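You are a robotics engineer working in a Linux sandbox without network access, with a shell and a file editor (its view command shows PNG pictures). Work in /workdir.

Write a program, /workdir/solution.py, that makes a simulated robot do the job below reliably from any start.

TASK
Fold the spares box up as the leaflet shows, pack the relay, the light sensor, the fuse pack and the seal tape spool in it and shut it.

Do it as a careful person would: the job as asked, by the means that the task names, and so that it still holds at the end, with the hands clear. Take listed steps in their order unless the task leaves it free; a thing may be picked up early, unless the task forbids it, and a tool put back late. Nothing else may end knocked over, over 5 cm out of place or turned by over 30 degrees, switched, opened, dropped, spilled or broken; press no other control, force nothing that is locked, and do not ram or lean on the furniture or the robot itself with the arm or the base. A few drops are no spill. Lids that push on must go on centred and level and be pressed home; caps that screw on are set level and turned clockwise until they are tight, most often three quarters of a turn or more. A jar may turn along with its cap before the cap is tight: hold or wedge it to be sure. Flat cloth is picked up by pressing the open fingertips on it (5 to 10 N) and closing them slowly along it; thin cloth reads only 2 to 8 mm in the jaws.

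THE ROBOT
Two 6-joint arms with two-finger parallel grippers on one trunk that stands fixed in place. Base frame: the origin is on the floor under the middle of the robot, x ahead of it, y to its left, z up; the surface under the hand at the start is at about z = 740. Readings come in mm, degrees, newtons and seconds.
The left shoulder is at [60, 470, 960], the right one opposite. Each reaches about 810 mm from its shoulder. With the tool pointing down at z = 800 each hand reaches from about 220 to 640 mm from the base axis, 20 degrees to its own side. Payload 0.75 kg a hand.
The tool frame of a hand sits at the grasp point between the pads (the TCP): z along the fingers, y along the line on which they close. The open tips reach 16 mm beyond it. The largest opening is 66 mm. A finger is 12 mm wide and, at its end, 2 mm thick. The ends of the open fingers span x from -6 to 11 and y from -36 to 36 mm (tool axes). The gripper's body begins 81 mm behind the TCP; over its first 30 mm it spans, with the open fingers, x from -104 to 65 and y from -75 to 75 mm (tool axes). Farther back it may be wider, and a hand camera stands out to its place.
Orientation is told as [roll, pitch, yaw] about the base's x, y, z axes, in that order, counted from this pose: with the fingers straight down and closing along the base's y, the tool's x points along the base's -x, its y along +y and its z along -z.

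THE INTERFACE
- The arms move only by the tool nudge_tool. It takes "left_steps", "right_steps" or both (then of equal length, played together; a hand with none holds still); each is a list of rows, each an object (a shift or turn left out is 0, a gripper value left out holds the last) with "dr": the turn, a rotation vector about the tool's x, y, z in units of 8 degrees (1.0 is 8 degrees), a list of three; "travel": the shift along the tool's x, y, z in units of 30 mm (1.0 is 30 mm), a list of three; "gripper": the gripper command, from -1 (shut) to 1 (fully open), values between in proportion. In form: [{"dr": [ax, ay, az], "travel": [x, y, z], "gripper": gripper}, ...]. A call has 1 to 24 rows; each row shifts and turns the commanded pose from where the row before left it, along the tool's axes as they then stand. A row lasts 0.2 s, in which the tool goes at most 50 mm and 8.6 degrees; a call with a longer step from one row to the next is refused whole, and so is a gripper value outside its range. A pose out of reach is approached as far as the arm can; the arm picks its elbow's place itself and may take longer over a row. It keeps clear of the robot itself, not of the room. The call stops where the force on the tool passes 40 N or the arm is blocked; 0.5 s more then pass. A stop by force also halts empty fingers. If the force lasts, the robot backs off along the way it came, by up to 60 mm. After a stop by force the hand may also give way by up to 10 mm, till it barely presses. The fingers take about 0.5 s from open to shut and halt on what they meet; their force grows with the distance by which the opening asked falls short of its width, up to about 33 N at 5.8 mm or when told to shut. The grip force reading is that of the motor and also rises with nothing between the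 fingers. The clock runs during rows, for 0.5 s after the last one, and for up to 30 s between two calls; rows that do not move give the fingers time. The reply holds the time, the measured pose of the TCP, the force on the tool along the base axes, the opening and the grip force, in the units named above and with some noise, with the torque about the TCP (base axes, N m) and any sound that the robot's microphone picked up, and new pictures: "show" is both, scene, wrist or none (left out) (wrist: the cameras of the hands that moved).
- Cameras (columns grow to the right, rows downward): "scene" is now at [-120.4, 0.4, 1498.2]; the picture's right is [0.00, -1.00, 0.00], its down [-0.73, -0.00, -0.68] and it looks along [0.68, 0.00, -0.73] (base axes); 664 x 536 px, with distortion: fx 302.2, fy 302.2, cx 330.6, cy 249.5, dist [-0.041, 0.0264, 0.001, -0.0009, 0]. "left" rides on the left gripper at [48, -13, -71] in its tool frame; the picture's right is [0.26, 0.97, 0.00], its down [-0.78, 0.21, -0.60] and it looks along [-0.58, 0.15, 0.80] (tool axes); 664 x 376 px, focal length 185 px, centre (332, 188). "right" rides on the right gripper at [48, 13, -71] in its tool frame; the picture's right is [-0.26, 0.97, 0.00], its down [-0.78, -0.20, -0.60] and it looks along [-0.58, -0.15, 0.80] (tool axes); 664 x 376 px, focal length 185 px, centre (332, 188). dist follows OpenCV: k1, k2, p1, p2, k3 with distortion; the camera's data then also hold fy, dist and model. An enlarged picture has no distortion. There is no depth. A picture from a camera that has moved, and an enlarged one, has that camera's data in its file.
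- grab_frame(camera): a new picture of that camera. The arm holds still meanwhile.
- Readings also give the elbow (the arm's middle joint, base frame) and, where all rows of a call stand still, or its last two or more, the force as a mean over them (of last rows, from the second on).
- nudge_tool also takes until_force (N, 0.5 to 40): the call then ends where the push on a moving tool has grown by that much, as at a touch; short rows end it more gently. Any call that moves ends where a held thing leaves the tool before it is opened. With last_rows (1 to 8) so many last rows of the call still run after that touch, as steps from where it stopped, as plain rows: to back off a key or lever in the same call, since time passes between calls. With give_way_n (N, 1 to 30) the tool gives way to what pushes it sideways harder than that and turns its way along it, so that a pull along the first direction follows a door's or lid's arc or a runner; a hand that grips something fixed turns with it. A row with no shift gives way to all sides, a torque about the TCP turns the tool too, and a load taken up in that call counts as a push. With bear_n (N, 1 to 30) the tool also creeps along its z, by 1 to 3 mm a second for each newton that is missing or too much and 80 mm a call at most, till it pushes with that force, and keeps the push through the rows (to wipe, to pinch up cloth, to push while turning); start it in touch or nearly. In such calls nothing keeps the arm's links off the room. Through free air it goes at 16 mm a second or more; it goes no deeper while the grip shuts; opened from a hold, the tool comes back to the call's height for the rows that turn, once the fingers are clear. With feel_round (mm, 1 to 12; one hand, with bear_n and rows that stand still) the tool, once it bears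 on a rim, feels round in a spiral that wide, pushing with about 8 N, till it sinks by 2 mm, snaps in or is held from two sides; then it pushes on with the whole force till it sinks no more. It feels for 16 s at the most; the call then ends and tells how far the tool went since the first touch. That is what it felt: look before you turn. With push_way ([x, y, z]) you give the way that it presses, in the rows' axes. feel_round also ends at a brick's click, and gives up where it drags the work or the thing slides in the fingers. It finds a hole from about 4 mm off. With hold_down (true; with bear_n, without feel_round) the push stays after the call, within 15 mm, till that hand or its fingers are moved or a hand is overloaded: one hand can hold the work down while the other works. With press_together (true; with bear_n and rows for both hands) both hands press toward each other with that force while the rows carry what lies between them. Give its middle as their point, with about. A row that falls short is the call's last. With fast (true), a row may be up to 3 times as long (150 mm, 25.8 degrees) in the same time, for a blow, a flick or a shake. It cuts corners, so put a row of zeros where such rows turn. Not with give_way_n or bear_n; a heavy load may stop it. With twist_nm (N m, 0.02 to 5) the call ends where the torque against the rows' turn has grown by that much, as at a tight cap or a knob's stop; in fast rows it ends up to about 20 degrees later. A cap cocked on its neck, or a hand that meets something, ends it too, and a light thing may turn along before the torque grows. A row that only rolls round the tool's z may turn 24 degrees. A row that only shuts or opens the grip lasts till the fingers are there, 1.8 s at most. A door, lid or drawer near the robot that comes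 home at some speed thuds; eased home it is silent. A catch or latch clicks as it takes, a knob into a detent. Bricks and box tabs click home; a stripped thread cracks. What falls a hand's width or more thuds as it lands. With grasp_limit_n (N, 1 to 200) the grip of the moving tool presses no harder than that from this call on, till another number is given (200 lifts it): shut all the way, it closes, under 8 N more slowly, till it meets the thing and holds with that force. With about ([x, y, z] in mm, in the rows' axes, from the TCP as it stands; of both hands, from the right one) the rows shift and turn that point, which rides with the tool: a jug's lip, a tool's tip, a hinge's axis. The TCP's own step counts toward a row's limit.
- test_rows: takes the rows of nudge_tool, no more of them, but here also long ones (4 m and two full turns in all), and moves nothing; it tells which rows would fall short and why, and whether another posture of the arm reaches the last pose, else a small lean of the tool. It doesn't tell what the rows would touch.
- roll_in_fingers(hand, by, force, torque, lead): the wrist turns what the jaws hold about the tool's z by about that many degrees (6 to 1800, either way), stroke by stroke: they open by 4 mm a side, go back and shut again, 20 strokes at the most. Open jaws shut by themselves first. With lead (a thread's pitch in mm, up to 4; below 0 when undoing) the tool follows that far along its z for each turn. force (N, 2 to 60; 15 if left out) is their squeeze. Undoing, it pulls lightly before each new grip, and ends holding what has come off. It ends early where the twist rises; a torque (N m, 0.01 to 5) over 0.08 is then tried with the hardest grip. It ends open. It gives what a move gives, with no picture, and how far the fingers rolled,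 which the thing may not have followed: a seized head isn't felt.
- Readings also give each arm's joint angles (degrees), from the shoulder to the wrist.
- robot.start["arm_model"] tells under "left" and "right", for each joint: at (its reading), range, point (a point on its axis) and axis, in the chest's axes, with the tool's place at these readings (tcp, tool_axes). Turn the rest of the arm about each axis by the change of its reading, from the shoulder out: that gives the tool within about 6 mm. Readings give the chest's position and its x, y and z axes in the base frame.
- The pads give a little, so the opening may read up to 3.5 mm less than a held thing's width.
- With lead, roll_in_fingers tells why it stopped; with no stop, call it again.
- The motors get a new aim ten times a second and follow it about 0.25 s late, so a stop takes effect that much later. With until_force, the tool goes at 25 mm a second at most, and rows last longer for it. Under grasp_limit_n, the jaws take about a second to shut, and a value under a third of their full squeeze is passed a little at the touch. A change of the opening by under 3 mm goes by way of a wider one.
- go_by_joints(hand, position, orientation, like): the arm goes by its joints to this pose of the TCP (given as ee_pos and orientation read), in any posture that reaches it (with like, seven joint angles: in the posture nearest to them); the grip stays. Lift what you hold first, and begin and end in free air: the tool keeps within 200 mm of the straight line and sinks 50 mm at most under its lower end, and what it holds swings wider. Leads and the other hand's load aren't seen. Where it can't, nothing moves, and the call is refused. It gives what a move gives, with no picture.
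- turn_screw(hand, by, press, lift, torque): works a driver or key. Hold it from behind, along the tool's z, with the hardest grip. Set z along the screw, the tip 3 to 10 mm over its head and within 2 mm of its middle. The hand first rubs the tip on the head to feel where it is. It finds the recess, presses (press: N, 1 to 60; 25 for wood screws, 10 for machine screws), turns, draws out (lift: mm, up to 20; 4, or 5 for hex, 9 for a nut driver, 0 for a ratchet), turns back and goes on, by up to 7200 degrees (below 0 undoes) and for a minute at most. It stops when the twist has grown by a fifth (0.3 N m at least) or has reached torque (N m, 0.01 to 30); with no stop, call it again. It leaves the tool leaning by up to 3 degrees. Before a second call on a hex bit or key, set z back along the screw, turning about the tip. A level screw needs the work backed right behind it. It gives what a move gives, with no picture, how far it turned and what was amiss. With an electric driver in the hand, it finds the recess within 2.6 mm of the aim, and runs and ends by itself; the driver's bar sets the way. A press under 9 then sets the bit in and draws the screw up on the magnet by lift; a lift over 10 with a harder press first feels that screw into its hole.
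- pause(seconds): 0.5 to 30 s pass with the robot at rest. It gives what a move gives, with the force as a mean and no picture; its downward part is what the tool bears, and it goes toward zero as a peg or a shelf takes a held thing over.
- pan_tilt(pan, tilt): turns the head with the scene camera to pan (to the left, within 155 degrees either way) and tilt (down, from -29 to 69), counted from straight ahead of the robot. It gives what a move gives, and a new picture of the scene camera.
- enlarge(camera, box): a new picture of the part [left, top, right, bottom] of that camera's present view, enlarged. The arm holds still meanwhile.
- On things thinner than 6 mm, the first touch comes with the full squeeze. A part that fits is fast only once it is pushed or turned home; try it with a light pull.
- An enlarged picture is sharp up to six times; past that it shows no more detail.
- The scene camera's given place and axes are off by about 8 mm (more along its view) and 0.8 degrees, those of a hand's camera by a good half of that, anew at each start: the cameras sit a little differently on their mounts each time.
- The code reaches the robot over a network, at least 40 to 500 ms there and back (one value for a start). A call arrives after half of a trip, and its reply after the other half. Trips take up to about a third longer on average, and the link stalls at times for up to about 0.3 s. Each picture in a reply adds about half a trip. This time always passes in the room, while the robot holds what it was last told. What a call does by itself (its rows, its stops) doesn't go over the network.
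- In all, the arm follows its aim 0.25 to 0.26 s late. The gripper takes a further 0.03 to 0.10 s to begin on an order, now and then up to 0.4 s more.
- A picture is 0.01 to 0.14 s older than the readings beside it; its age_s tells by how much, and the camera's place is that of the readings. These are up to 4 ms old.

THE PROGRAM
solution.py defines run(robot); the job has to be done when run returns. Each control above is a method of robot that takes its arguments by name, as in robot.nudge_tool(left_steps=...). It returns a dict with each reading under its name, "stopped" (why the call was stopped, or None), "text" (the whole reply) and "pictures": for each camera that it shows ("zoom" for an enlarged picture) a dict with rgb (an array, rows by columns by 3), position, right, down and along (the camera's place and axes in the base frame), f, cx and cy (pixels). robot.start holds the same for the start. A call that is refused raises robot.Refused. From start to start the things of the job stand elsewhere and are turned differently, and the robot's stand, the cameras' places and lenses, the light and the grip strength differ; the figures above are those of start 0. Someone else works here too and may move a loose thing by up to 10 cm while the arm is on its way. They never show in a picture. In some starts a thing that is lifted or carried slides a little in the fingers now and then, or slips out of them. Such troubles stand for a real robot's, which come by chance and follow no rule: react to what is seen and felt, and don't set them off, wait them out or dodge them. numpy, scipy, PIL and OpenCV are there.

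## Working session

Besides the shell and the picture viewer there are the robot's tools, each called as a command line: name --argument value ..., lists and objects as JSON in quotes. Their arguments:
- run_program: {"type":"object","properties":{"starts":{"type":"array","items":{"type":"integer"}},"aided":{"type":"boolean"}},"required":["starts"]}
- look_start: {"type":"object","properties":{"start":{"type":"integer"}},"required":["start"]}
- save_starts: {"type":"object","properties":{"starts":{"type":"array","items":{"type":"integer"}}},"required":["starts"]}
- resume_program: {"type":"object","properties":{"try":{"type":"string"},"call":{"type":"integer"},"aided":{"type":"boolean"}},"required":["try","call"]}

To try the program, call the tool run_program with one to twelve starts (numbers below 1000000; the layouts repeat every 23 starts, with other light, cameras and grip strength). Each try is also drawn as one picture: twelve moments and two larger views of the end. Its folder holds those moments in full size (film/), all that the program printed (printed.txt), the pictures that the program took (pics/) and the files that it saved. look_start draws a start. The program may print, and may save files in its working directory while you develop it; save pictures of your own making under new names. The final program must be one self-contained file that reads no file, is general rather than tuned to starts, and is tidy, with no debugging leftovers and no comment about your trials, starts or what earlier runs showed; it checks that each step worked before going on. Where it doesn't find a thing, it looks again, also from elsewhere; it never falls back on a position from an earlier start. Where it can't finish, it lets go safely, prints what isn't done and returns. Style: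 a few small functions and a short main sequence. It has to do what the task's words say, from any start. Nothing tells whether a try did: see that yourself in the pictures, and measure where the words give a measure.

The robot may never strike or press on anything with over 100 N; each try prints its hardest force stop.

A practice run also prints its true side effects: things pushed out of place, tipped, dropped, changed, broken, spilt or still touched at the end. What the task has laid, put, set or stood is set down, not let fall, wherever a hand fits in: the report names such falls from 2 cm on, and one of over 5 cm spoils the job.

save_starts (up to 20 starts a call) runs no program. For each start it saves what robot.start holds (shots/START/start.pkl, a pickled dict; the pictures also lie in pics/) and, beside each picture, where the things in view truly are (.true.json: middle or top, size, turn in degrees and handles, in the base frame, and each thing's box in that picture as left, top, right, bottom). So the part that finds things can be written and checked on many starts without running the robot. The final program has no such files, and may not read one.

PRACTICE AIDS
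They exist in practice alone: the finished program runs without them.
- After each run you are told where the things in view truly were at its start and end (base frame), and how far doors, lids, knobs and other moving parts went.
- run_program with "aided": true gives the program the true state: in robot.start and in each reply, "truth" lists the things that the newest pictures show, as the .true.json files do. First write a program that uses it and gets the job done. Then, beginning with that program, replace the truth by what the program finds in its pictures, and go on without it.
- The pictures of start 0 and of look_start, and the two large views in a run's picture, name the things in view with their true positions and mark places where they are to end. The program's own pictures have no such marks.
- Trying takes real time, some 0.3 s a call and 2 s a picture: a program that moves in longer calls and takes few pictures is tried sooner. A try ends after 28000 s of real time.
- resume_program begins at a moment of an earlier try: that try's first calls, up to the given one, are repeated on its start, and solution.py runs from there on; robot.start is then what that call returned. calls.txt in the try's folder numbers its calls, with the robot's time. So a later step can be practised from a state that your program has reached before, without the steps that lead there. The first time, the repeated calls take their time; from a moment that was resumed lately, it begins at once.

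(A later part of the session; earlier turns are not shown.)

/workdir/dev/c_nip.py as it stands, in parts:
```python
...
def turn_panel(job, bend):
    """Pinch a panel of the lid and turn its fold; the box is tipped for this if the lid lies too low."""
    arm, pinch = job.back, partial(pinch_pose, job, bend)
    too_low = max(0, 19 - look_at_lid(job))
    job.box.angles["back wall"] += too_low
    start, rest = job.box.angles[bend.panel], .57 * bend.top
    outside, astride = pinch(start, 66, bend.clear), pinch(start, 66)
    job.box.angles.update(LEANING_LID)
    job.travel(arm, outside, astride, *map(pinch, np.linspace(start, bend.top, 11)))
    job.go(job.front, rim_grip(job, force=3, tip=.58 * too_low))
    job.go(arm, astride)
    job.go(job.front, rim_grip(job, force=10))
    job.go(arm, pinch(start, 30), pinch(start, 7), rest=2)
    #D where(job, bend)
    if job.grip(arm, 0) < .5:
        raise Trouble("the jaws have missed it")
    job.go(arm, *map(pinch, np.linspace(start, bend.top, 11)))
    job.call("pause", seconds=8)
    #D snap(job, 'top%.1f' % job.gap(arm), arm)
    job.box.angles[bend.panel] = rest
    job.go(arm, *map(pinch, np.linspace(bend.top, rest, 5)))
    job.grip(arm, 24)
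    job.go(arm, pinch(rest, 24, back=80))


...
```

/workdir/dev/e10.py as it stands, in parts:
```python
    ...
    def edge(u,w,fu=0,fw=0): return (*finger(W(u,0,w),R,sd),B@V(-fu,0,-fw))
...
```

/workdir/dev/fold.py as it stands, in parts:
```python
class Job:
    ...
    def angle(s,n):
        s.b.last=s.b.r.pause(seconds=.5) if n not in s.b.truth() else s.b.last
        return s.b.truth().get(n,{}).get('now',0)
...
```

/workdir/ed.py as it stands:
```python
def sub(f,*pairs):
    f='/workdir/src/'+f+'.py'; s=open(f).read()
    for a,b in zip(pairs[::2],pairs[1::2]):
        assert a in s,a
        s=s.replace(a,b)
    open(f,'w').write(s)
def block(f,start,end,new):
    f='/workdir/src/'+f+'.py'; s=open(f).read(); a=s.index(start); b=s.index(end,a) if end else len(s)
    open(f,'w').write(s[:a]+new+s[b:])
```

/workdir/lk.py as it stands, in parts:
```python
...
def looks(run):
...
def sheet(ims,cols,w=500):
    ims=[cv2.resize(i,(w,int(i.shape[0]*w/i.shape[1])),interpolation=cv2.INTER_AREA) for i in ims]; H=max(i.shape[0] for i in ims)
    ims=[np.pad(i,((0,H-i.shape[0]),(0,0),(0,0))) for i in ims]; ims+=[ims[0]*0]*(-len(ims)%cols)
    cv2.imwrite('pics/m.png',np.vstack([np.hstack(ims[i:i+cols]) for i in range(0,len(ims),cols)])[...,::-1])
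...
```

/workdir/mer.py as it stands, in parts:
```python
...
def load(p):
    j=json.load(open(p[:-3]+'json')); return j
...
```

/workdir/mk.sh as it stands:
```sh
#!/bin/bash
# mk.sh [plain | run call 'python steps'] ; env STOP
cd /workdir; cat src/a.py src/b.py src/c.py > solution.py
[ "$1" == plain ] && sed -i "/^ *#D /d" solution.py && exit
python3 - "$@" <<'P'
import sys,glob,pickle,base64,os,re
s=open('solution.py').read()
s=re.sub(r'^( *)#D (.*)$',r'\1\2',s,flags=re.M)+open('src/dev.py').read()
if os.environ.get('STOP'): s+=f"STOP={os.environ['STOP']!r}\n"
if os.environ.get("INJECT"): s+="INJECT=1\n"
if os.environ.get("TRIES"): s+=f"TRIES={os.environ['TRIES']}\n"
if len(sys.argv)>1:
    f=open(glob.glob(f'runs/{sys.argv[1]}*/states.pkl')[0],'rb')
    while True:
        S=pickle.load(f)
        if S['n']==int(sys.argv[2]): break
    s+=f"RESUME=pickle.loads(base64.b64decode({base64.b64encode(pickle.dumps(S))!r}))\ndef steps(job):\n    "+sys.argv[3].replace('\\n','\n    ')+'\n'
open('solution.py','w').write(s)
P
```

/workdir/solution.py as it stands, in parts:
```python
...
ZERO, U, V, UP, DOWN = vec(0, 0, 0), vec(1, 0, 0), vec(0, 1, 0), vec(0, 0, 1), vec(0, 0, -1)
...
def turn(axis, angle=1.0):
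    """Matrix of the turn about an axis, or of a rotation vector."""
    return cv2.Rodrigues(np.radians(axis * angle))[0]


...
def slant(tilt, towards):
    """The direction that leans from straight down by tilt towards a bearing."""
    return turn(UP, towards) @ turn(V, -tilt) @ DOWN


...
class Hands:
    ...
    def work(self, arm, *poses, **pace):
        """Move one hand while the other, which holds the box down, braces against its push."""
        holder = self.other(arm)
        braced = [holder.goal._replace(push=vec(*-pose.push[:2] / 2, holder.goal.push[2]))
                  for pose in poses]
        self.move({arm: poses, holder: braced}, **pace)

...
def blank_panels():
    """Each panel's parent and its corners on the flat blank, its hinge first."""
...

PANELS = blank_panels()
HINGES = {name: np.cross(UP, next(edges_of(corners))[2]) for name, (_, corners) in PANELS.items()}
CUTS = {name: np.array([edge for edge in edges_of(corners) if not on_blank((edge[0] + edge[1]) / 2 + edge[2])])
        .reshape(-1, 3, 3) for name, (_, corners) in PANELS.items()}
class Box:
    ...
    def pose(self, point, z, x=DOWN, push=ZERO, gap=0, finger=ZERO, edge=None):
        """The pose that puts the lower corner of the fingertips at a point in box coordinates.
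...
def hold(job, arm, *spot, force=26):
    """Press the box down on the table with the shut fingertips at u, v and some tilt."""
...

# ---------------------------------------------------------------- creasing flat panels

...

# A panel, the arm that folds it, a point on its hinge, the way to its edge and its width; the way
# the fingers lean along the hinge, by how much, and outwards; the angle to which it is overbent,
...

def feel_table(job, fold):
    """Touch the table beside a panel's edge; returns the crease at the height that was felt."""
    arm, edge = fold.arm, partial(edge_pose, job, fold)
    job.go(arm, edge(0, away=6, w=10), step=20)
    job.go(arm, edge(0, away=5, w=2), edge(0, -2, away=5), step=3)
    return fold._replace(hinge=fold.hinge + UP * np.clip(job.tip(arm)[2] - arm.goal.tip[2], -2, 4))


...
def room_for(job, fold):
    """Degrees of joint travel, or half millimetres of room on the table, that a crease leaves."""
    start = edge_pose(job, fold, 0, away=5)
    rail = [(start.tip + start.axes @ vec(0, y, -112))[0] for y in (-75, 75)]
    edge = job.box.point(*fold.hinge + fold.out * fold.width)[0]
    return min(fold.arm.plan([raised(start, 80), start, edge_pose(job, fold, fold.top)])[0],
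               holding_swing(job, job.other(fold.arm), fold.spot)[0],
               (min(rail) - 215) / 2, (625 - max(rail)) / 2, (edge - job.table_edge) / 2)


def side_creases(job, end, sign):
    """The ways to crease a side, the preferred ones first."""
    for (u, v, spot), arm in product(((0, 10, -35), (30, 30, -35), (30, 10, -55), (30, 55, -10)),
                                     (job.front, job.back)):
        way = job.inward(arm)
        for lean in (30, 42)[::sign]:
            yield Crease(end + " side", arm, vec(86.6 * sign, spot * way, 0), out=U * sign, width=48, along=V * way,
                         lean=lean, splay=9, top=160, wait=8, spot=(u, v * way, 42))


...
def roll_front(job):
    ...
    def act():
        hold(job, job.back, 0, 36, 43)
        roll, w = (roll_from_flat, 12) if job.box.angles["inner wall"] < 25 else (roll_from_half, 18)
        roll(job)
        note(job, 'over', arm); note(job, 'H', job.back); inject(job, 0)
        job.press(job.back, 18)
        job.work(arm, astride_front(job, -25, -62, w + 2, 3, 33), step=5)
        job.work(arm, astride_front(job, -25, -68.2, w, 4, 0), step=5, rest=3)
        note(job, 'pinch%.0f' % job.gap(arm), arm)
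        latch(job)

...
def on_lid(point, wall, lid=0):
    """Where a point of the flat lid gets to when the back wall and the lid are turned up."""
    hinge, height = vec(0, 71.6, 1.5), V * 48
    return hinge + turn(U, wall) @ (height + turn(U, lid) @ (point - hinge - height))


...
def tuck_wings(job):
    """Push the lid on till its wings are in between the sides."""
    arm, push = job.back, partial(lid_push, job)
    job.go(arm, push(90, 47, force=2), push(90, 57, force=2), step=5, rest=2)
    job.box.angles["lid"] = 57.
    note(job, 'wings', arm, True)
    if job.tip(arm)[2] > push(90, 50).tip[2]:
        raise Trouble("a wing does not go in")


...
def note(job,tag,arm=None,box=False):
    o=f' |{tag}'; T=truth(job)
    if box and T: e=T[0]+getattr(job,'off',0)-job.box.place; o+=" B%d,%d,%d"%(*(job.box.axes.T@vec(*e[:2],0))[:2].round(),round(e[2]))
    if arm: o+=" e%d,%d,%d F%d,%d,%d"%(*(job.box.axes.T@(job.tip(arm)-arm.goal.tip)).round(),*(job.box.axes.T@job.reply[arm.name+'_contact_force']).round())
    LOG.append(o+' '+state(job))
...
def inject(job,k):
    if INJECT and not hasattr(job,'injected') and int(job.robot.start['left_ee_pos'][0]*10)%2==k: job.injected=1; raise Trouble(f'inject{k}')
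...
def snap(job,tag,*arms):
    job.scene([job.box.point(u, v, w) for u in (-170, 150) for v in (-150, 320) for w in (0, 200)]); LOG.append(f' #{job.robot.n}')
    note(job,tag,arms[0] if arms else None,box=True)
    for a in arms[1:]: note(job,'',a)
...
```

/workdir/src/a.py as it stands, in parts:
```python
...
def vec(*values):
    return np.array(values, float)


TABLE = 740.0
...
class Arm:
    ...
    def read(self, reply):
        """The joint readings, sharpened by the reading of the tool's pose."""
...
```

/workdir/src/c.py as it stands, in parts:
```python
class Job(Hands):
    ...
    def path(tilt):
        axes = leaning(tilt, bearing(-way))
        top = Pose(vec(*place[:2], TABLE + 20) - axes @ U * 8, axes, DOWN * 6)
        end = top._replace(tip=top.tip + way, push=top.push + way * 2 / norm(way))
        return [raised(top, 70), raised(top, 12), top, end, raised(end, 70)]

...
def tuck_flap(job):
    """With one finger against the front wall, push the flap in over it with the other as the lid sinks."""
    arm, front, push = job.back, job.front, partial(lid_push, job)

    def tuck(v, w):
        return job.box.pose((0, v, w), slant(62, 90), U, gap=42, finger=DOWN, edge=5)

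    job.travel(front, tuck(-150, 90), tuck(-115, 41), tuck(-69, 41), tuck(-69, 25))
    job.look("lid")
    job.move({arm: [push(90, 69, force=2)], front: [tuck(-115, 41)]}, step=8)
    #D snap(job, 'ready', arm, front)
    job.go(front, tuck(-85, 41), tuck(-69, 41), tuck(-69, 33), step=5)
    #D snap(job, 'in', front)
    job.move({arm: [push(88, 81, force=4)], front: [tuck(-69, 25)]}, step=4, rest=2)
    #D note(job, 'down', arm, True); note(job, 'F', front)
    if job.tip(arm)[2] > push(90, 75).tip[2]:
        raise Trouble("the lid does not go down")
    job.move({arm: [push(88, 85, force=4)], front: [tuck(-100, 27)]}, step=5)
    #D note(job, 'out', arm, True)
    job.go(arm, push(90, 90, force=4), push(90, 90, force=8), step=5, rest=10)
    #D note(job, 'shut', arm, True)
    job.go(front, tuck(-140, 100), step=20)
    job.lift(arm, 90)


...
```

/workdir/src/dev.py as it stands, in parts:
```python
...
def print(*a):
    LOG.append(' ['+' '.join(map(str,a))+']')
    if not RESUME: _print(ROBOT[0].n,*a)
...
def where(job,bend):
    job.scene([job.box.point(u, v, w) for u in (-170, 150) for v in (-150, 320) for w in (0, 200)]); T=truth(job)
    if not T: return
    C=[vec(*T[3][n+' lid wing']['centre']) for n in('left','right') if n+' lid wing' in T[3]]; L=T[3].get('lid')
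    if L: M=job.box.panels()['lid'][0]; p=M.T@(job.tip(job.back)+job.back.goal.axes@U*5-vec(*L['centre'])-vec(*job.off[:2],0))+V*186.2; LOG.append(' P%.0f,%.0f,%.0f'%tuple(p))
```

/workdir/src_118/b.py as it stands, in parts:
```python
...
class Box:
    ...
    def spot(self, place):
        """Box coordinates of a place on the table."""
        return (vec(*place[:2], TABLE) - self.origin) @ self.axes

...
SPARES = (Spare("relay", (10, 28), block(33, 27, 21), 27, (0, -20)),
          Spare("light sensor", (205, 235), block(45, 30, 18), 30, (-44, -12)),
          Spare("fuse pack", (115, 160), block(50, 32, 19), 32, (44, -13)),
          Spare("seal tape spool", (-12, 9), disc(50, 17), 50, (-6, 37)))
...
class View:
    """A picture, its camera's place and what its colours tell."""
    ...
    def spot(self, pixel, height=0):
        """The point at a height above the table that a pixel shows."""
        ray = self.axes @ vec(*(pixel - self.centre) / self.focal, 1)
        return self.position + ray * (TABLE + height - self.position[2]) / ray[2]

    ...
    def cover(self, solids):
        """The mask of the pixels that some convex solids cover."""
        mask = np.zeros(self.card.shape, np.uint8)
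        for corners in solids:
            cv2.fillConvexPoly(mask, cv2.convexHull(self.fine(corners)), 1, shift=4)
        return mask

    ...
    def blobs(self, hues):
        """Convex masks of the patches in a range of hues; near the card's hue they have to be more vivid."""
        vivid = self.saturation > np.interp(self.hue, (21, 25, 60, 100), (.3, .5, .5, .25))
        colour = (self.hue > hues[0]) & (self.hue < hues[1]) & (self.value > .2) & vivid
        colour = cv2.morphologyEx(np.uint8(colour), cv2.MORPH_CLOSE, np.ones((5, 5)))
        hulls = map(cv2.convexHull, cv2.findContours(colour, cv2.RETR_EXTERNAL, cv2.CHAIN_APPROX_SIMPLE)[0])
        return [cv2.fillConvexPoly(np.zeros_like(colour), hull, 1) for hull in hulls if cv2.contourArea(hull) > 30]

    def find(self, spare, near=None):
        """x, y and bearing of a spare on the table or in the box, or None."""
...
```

```bash
cd /workdir; ls runs/119_start6/pics | grep png | tail -22 | tr '\n' ' '; cat tv.py | head -30
```

```text
615_zoom.png 619_zoom.png 620_zoom.png 627_zoom.png 633_zoom.png 642_zoom.png 643_zoom.png 646_zoom.png 653_zoom.png 654_zoom.png 655_zoom.png 656_zoom.png 657_zoom.png 659_zoom.png 676_zoom.png 678_zoom.png 680_zoom.png 691_zoom.png 692_zoom.png 695_zoom.png 700_zoom.png 701_zoom.png import pickle,json,time,sys
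exec(open('src/a.py').read()+open('src/b.py').read())
np.set_printoptions(precision=1,suppress=True,linewidth=200)
def zoomed(c,box):
    l,t,r,b=box; k=664/(r-l); H=int((b-t)*k); f=c['f']*k; cx=(c['cx']-l)*k; cy=(c['cy']-t)*k
    x,y=np.meshgrid((np.arange(664)-cx)/f,(np.arange(H)-cy)/f); q=x*x+y*y; g=1+c['dist'][0]*q+c['dist'][1]*q*q
    return dict(c,f=f,cx=cx,cy=cy,rgb=cv2.remap(c['rgb'],(x*g*c['f']+c['cx']).astype('f4'),(y*g*c['f']+c['cy']).astype('f4'),cv2.INTER_CUBIC))
def overlay(v,box,rgb):
    im=np.ascontiguousarray(rgb).copy()
    for n,(M,s) in box.panels().items(): cv2.polylines(im,[v.fine(PANELS[n][1]@M.T+s)],True,(0,90,255),1,cv2.LINE_AA,4)
    return im
if __name__=='__main__':
  L=pickle.load(open('lay.pkl','rb')); print(len(BLANK_RIM))
  for n in range(20):
    c=pickle.load(open(f'shots/{n}/start.pkl','rb'))['pictures']['scene']; v=View(c)
    P=v.pixels(np.array([(x,y,740) for x in(200,760) for y in(-520,520)],float)); v=View(zoomed(c,(*P.min(0),*P.max(0))))
    t=time.time(); b=max((v.fit_place(Box((430,0,h+d)),40) for h in(-90,90) for d in(-30,0,30)),key=v.match); T=L[n]['spares box']
    o=f"{n} {b.place[:2]-T[:2]} {wrap(b.place[2]-90-T[2]):.1f} ag{v.agreement(b):.2f} {time.time()-t:.1f}s e{v.table_edge()}"
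    for s in SPARES:
        p=v.find(s); T=L[n][s.name]; o+=' -' if p is None else f" {(p[:2]-T[:2]).round().astype(int)}{(p[2]-T[2]+90)%180-90:.0f}"
    print(o)
```

```bash
cd /workdir && cat > /tmp/rl.py <<'P'
import sys; sys.path.insert(0,'/workdir')
from lk import *
L=looks('119_start6/'); cam=L[-1]['camera']
j=json.load(open('runs/119_start6/pics/654_zoom.json')); rgb=np.array(Image.open('runs/119_start6/pics/654_zoom.png').convert('RGB'))
v=View(dict(j,rgb=rgb),cam); im=rgb.copy(); sp=SPARES[0]
ground = np.where(v.saturation > .2, (abs(v.hue - 40) < 15) & (v.value > .12), v.value > .3)
for b in v.blobs(sp.hues):
    cv2.drawContours(im,cv2.findContours(b,0,1)[0],-1,(0,255,0),1); spot=v.spot(np.argwhere(b).mean(0)[::-1], 12)
    print(np.argwhere(b).mean(0)[::-1],b.sum()/v.cover([sp.shape + vec(*spot[:2], TABLE)]).sum(),ground[cv2.dilate(b, np.ones((13, 13))) > b].mean(),np.median(v.hue[b>0]),np.median(v.saturation[b>0]),np.median(v.value[b>0]))
print(v.find(sp))
sheet([rgb,im],2,664)
P
python3 /tmp/rl.py
```

```text
[371.4 274.2] 0.2757569599674863 0.656084656084656 31.370789 0.17575513 0.502439
[366.3 230.3] 0.23075291622481442 0.0 20.356266 0.47329718 0.34146342
[239.  255.6] 1.069377990430622 0.4617117117117117 23.89529 0.6929776 0.7731707
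[324.1 241.5] 0.13696060037523453 0.48639455782312924 1.9041557 0.66813 0.8926829
[375.7 221.6] 1.1992320819112627 0.6742808798646363 1.9550972 0.6758757 0.8829268
[437.7 -26.9  29.7]
```

View /workdir/pics/m.png

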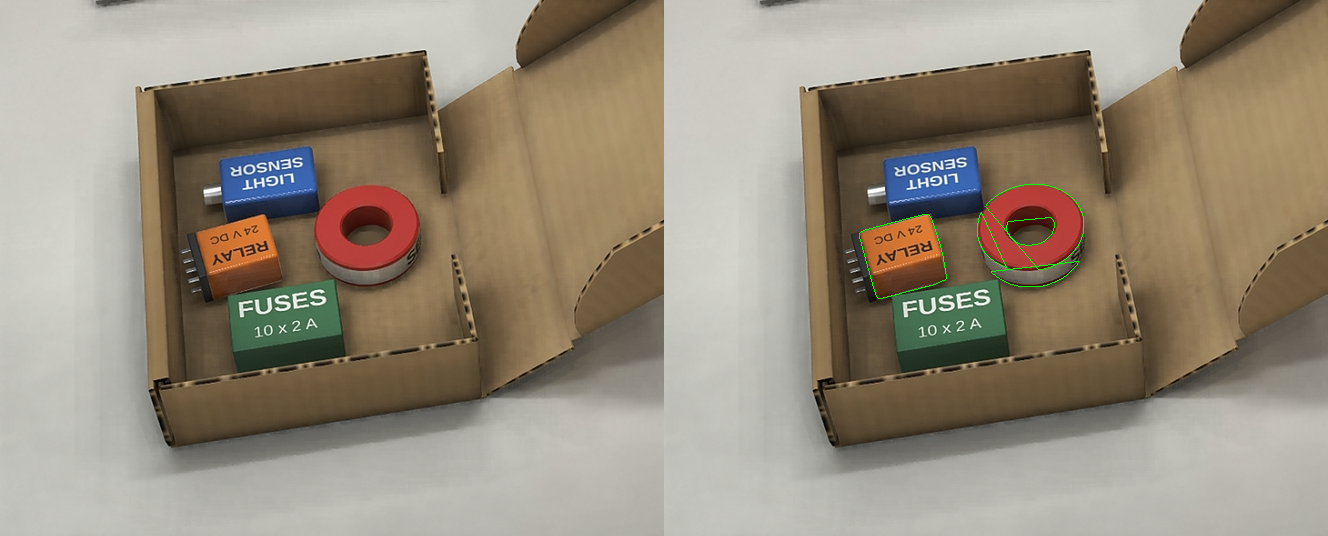

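```bash
cd /workdir && python3 - <<'P'
from ed import *
sub('b','''        """Convex masks of the patches in a range of hues; near the card's hue they have to be more vivid."""''',
'''        """Convex masks of the solid patches in a range of hues; near the card's hue they have to be more vivid."""''',
'''        return [cv2.fillConvexPoly(np.zeros_like(colour), hull, 1) for hull in hulls if cv2.contourArea(hull) > 30]
''','''        masks = [cv2.fillConvexPoly(np.zeros_like(colour), hull, 1) for hull in hulls if cv2.contourArea(hull) > 30]
        return [mask for mask in masks if colour[mask > 0].mean() > .5]
''')
P
cat > /tmp/rl.py <<'P'
import sys; sys.path.insert(0,'/workdir')
from lk import *
from multiprocessing import Pool
old={}; exec(open('src_118/a.py').read()+open('src_118/b.py').read(),old)
def fs(s,sp,blob,spot):
    vivid = s.saturation > np.interp(s.hue, (21, 25, 60, 100), (.3, .5, .5, .25))
    colour = (s.hue > sp.hues[0]) & (s.hue < sp.hues[1]) & (s.value > .2) & vivid
    colour = cv2.morphologyEx(np.uint8(colour), cv2.MORPH_CLOSE, np.ones((5, 5)))
    return (*spot[:2].round(),round(colour[blob>0].mean(),2),round(blob.sum()/s.cover([sp.shape + vec(*spot[:2], TABLE)]).sum(),2))
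View.fit_spare=old['View'].fit_spare=fs
def one(p):
    j=json.load(open(p[:-3]+'json')); c={k:np.array(v) if isinstance(v,list) else v for k,v in j.items()}; c['rgb']=np.array(Image.open(p).convert('RGB'))
    a,b=old['View'](c),View(c); return [(p,sp.name,a.find(sp),b.find(sp)) for sp in SPARES]
F=[p for p in glob.glob('runs/11[89]_*/pics/*.png') if 'scene' not in p]
with Pool(2) as P: R=sum(P.map(one,F),[])
print(len(F))
for sp in SPARES:
    f=np.array([r[2][2] for r in R if r[1]==sp.name and r[2] and .6<r[2][3]<1.5]); print(sp.name,np.histogram(f,np.arange(0,1.11,.1))[0])
D=[r for r in R if r[2]!=r[3]]; print(len(D))
for r in [r for r in D if .5<r[2][3]<2][:25]: print(r[0][5:],r[1],tuple(map(float,r[2])),r[3] and tuple(map(float,r[3])))
P
time python3 /tmp/rl.py
```

```text
735
relay [  1 164   0   0   1   2   1   0  86 272   0]
light sensor [  0   0   0   0   0   1   5  36 152 252   0]
fuse pack [  0   0   0   0   1   2   0  38 102 277   0]
seal tape spool [  0   0   0   0   0   0   2  32 321 108   0]
219
119_start6/pics/659_zoom.png relay (435.0, -24.0, 0.11, 1.08) None
119_start6/pics/592_zoom.png relay (407.0, -117.0, 0.13, 1.31) (400.0, -55.0, 0.94, 1.01)
119_start6/pics/653_zoom.png relay (435.0, -25.0, 0.1, 1.04) (426.0, 43.0, 0.96, 1.06)
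119_start6/pics/656_zoom.png relay (433.0, -23.0, 0.1, 1.19) (426.0, 43.0, 0.96, 1.05)
119_start6/pics/615_zoom.png relay (414.0, -89.0, 0.12, 1.25) None
119_start6/pics/655_zoom.png relay (434.0, -24.0, 0.09, 1.14) (426.0, 43.0, 0.96, 1.05)
119_start6/pics/544_zoom.png relay (410.0, -105.0, 0.13, 1.29) None
119_start6/pics/627_zoom.png relay (414.0, -91.0, 0.14, 1.36) (405.0, -29.0, 0.94, 1.06)
119_start6/pics/646_zoom.png relay (411.0, -101.0, 0.12, 0.79) None
119_start6/pics/562_zoom.png relay (409.0, -111.0, 0.13, 1.35) (403.0, -49.0, 0.94, 1.03)
119_start6/pics/642_zoom.png relay (415.0, -96.0, 0.13, 1.02) (405.0, -29.0, 0.95, 1.1)
119_start6/pics/613_zoom.png relay (415.0, -92.0, 0.12, 1.04) (406.0, -25.0, 0.94, 1.1)
119_start6/pics/657_zoom.png relay (432.0, -23.0, 0.1, 1.26) (426.0, 43.0, 0.96, 1.06)
119_start6/pics/654_zoom.png relay (433.0, -24.0, 0.1, 1.18) (426.0, 43.0, 0.96, 1.05)
119_start6/pics/576_zoom.png relay (409.0, -112.0, 0.12, 1.26) None
119_start6/pics/588_zoom.png relay (409.0, -115.0, 0.13, 1.35) (401.0, -53.0, 0.93, 1.0)
118_start3/pics/794_zoom.png relay (405.0, 97.0, 0.12, 1.48) None
118_start3/pics/650_zoom.png relay (420.0, 32.0, 0.15, 1.61) None
118_start3/pics/546_zoom.png relay (383.0, 117.0, 0.15, 1.04) None
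118_start3/pics/638_zoom.png relay (420.0, 32.0, 0.13, 1.59) (475.0, -16.0, 0.66, 0.98)
118_start3/pics/452_zoom.png relay (399.0, 112.0, 0.15, 1.29) None
118_start3/pics/732_zoom.png relay (421.0, 33.0, 0.13, 1.6) None
118_start3/pics/616_zoom.png relay (390.0, 109.0, 0.15, 1.23) None
118_start3/pics/682_zoom.png relay (406.0, 70.0, 0.12, 1.42) None
118_start3/pics/803_zoom.png relay (424.0, 29.0, 0.15, 1.6) None
real	0m40.749s
user	1m19.084s
sys	0m1.290s
```

```bash
cd /workdir && sed -i 's/colour\[mask > 0\].mean() > .5\]/colour[mask > 0].mean() > .35]/' src/b.py && sed -n '/^def pry/,/^def room_for/p' src/c.py; cat mock.py | head -60
```

```text
def pry(job, fold):
    """Dig a fingertip in under a flat panel's cut edge and lift it, so that it stays off the table."""
    arm, edge = fold.arm, partial(edge_pose, job, fold)
    for squeeze, dig in (11, 7), (13, 10), (16, 12):
        job.work(arm, edge(0, -dig, away=4), edge(0, -dig, 3), edge(0, -dig, squeeze), step=2, rest=1)
        #D note(job, f'w{fold.hinge[2]:.1f}', arm)
        job.work(arm, edge(3, 1, squeeze), step=2)
        job.work(arm, *[edge(20 * k, 5 * k, squeeze) for k in (.4, .7, 1)], step=3, rest=2)
        top = 20 + np.clip(np.degrees((arm.goal.tip - job.tip(arm))[2] / fold.width), 0, 5)
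        job.work(arm, edge(top, 5, squeeze), rest=3)
        slip = (arm.goal.tip - job.tip(arm)) @ job.box.axes @ fold.out
        #D note(job, 'up', arm)
        job.work(arm, edge(top, 2.5, 2), edge(top, away=8), edge(0, away=5, w=1.5), step=5)
        if slip < 15:
            return
    raise Trouble("the edge does not lift")


def crease(job, fold):
    """Get under a panel and overbend it, so that it springs back to about upright."""
    arm = fold.arm
    hold(job, job.other(arm), *fold.spot)
    job.hover(arm, edge_pose(job, fold, 0, away=5), edge_pose(job, fold, fold.top))
    fold = feel_table(job, fold)
    if job.box.angles[fold.panel] < 15:
        pry(job, fold)
    edge = partial(edge_pose, job, fold)
    job.work(arm, edge(0, -2, away=4), edge(0, -2, 5, away=-1), edge(12, 3, 7, deep=3), edge(24, 5, 7, deep=4),
             edge(36, 5, 4, deep=6), step=4)
    angles = [a for a in (75, 95, 115, 130, 142, 152) if a < fold.top] + [fold.top] * 2
    job.trace(arm, [edge(55, 4, 2, deep=10)] + [edge(a, 4 + max(0, a - 120) / 9, inset=10) for a in angles], 6, 15)
    job.call("pause", seconds=fold.wait)
    job.work(arm, *[edge(fold.top - d, lift, inset=10) for d, lift in ((15, 4), (40, 2), (60, 0))],
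             edge(fold.top / 2 - 5, away=8))
    job.lift(arm, 70)
    job.lift(job.other(arm))


def room_for(job, fold):
import sys,pickle,traceback,copy,types
src=''.join(open(f'src/{k}.py').read() for k in 'abc'); exec(src)
np.set_printoptions(precision=0,suppress=True,linewidth=200)
Arm.GIVE=Arm.GIVE*0; Arm.lag=lambda s,q:np.zeros(6)
HASH=[0]; MIN={}
import atexit; atexit.register(lambda:sys.stdout.write(f'hash {HASH[0]:.3f}\n'))
EDGES=pickle.load(open('edges.pkl','rb')); import os; FLIP=int(os.environ.get('FLIP',0)); SIDE=int(os.environ.get('SIDE',0))
def body(a,q,gap):
    P,_,p,R=a.chain(q); g=gap/2
    S=[(5,s*(g+1),0,0) for s in(1,-1)]+[(x,s*(g+10),-51,10) for s in(1,-1) for x in(-8,14)]+[(0,y,-112,16) for y in(-59,-30,0,30,59)]+[(-83,0,-116,22),(-50,0,-135,15),(48,-13*a.side,-90,12),(0,0,-150,32),(0,0,-190,30)]
    S=np.array(S,float); C=p+S[:,:3]@R.T
    return np.r_[C,[P[3]+(P[2]-P[3])*t for t in(0,.2,.4)]],np.r_[S[:,3],35,30,30]
class Fake:
    class Refused(Exception): pass
    def __init__(s):
        s.A={'left':Arm('left',1),'right':Arm('right',-1)}; s.q={h:a.postures(a.rest)[0] for h,a in s.A.items()}; s.cmd={h:a.chain(s.q[h])[2:] for h,a in s.A.items()}
        s.gap={h:66 for h in s.A}; s.t=0; s.seen=set(); s.start=s.rd(); s.what=''; s.out=[]; s.n=0
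    def rd(s):
        r=dict(t=s.t,stopped=None,text='click',pictures={'scene':None})
        for h,a in s.A.items():
            p,R=a.chain(s.q[h])[2:]; r.update({h+'_ee_pos':p-R@a.TIP,h+'_orientation':Rotation.from_matrix(R@a.UPRIGHT).as_euler('xyz',degrees=True),h+'_joint angles':np.insert(s.q[h]*a.signs,2,0),h+'_contact_force':np.zeros(3),h+'_finger_gap':max(s.gap[h],20)})
        return r
    def warn(s,k,t):
        if (s.what,k) not in s.seen: s.out.append(f'[{s.what}: {k} {t}]')
        s.seen.add((s.what,k))
    def check(s):
        HASH[0]+=float(np.abs(s.q['left']).sum()*1.3+np.abs(s.q['right']).sum()+s.gap['left']+2*s.gap['right'])
        Bd={h:body(a,s.q[h],s.gap[h]) for h,a in s.A.items()}
        for h in s.A:
            C,r=Bd[h]
            if (C[2:,2]-r[2:]).min()<744: s.warn(h+' table',int((C[2:,2]-r[2:]).min()))
            m=(C[:,2]-r<835)&(C[:,0]-r<200)
            if m.any(): s.warn(h+' platform',C[m][0])
            dx=0 if E0<245 else E0-205
            m=(C[:,0]+r>618+dx+(C[:,2]-740)*.25)&(abs(C[:,1]-E1+460)-r<213)&(C[:,2]-r<1040)
            if m.any(): s.warn(h+' far',C[m][0])
            for nm,lo,hi in(('cab',(440+dx,E1+90,0),(2000,2000,972)),('handle',(478+dx,E1+33,866),(900,E1+90,894))):
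                d=np.linalg.norm(C-np.clip(C,lo,hi),axis=1)-r
                MIN[s.what,nm]=min(MIN.get((s.what,nm),99),d.min())
                if d.min()<5: s.warn(nm,(int(d.min()),int(d.argmin()),[src.split(chr(10))[f.lineno-1].strip()[:30] for f in traceback.extract_stack() if f.filename=='<string>'][-4:-2]))
        d=np.linalg.norm(Bd['left'][0][:,None]-Bd['right'][0],axis=2)-Bd['left'][1][:,None]-Bd['right'][1]
        if d.min()<5: s.warn('hands',(int(d.min()),*map(int,np.unravel_index(d.argmin(),d.shape)),[f.line[:40] if f.line else src.split(chr(10))[f.lineno-1].strip()[:40] for f in traceback.extract_stack() if f.filename=='<string>'][-5:-2]))
    def nudge_tool(s,**k):
        rows={h:k[h+'_steps'] for h in s.A if h+'_steps' in k}; s.n+=1
        for i in range(len(next(iter(rows.values())))):
            for h in rows:
                a=s.A[h]; w=rows[h][i]; p,R=s.cmd[h]; tr=vec(*w.get('travel',(0,0,0)))*30; dr=vec(*w.get('dr',(0,0,0)))*8
                if norm(tr)>50 or norm(dr)>8.6: s.warn('row',(tr,dr))
                Q=R@turn(dr); s.cmd[h]=(p-R@a.TIP+R@tr+Q@a.TIP,Q); q=a.nearest(Pose(*s.cmd[h]),s.q[h])
                if q is None: s.warn('reach',s.cmd[h][0])
                else: s.q[h]=q
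                if 'gripper' in w: s.gap[h]=33*(w['gripper']+1)
            s.t+=.2; s.check()
        s.t+=.8; return s.rd()
    def go_by_joints(s,hand,position,orientation,like):
        a=s.A[hand]; R=Rotation.from_euler('xyz',orientation,degrees=True).as_matrix()@a.UPRIGHT; s.cmd[hand]=(vec(*position)+R@a.TIP,R); q0=s.q[hand]; q=a.nearest(Pose(*s.cmd[hand]),np.delete(like,2)*a.signs); s.n+=1
        Z=[a.chain(q0+(q-q0)*t)[2][2] for t in np.linspace(0,1,21)]
        if min(Z)<min(Z[0],Z[-1],815)-5: s.warn('dip',[int(z-740) for z in (Z[0],min(Z),Z[-1])])
        for t in np.linspace(0,1,9): s.q[hand]=q0+(q-q0)*t; s.check()
        s.t+=4; return s.rd()
```

```bash
cd /workdir && SL=45,38 python3 mock.py "[0,3]" | tail -3; python3 - <<'P'
from ed import *
block('c','# A panel, the arm that folds it, a point','def feel_table','''# A side, the arm that folds it, a point on its hinge and the way to its edge; the way the fingers
# lean along the hinge, and by how much; and u, v and tilt of the other hand's hold.
Crease = namedtuple("Crease", "panel arm hinge out along lean spot")
SPLAY = 9          # how far the fingers lean outwards
OVERBENT = 160     # the angle from which a side springs back to upright


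def edge_pose(job, fold, angle, lift=0, squeeze=0, away=0, w=0, inset=0, deep=0):
    """The pose in which the inner face of the outer finger meets a side's edge at some angle."""
    axes, tipped = np.stack([fold.out, fold.along, UP], 1), turn(V, -angle)
    point = (vec(away, 0, 1.5 + w) + tipped @ vec(WALL - inset, 0, -1.5)
             + deep * vec(-np.sin(np.radians(SPLAY)), 0, -1))
    return job.box.pose(fold.hinge + axes @ point, axes @ turn(V, SPLAY) @ slant(fold.lean, 90), -fold.along,
                        axes @ tipped @ vec(-squeeze, 0, lift), 66, fold.out)


''')
sub('c','/ fold.width), 0, 5)','/ WALL), 0, 5)',
'edge_pose(job, fold, fold.top)','edge_pose(job, fold, OVERBENT)',
'''    angles = [a for a in (75, 95, 115, 130, 142, 152) if a < fold.top] + [fold.top] * 2
''','''    angles = 75, 95, 115, 130, 142, 152, OVERBENT, OVERBENT
''',
'seconds=fold.wait','seconds=8',
'''    job.work(arm, *[edge(fold.top - d, lift, inset=10) for d, lift in ((15, 4), (40, 2), (60, 0))],
             edge(fold.top / 2 - 5, away=8))
''','''    job.work(arm, edge(145, 4, inset=10), edge(120, 2, inset=10), edge(100, inset=10), edge(75, away=8))
''',
'fold.out * fold.width','fold.out * WALL',
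'''vec(86.6 * sign, spot * way, 0), out=U * sign, width=48, along=V * way,
                         lean=lean, splay=9, top=160, wait=8, spot=(u, v * way, 42))''','''vec(86.6 * sign, spot * way, 0), out=U * sign, along=V * way, lean=lean,
                         spot=(u, v * way, 42))''',
'creasing flat panels','the sides',
'vec(0, 71.6, 1.5), V * 48','vec(0, 71.6, 1.5), V * WALL',
"; inject(job, 0)","",
"#D snap(job, 'in', front)","#D note(job, 'in', front, True); inject(job, 0)",
"#D snap(job, 'ready', arm, front)","#D note(job, 'ready', arm, True); note(job, 'F', front)",
)
sub('b','''PANELS = blank_panels()
''','''PANELS = blank_panels()
WALL = 48   # height of the walls
''')
P
for e in "" SIDE=400 FLIP=1; do env $e SL=45,38 python3 mock.py "[0,3]" | tail -3; done; INJECT=1 ./mk.sh; python3 -m pyflakes solution.py 2>/dev/null | head
```

```text
0 424  {}
3 467 ligh25,0r0 {}
hash 4550158.444
0 424  {}
3 467 ligh25,0r0 {}
hash 4550158.444
0 400 ligh10,0r4 {}
3 400 [8, 6] ligh25,-8r4 {'far wing/handle': 34}
hash 4506812.895
0 424 fuse25,0r2 {'far wing/handle': 34}
3 467 ligh25,0r0 {}
hash 4556000.456
```

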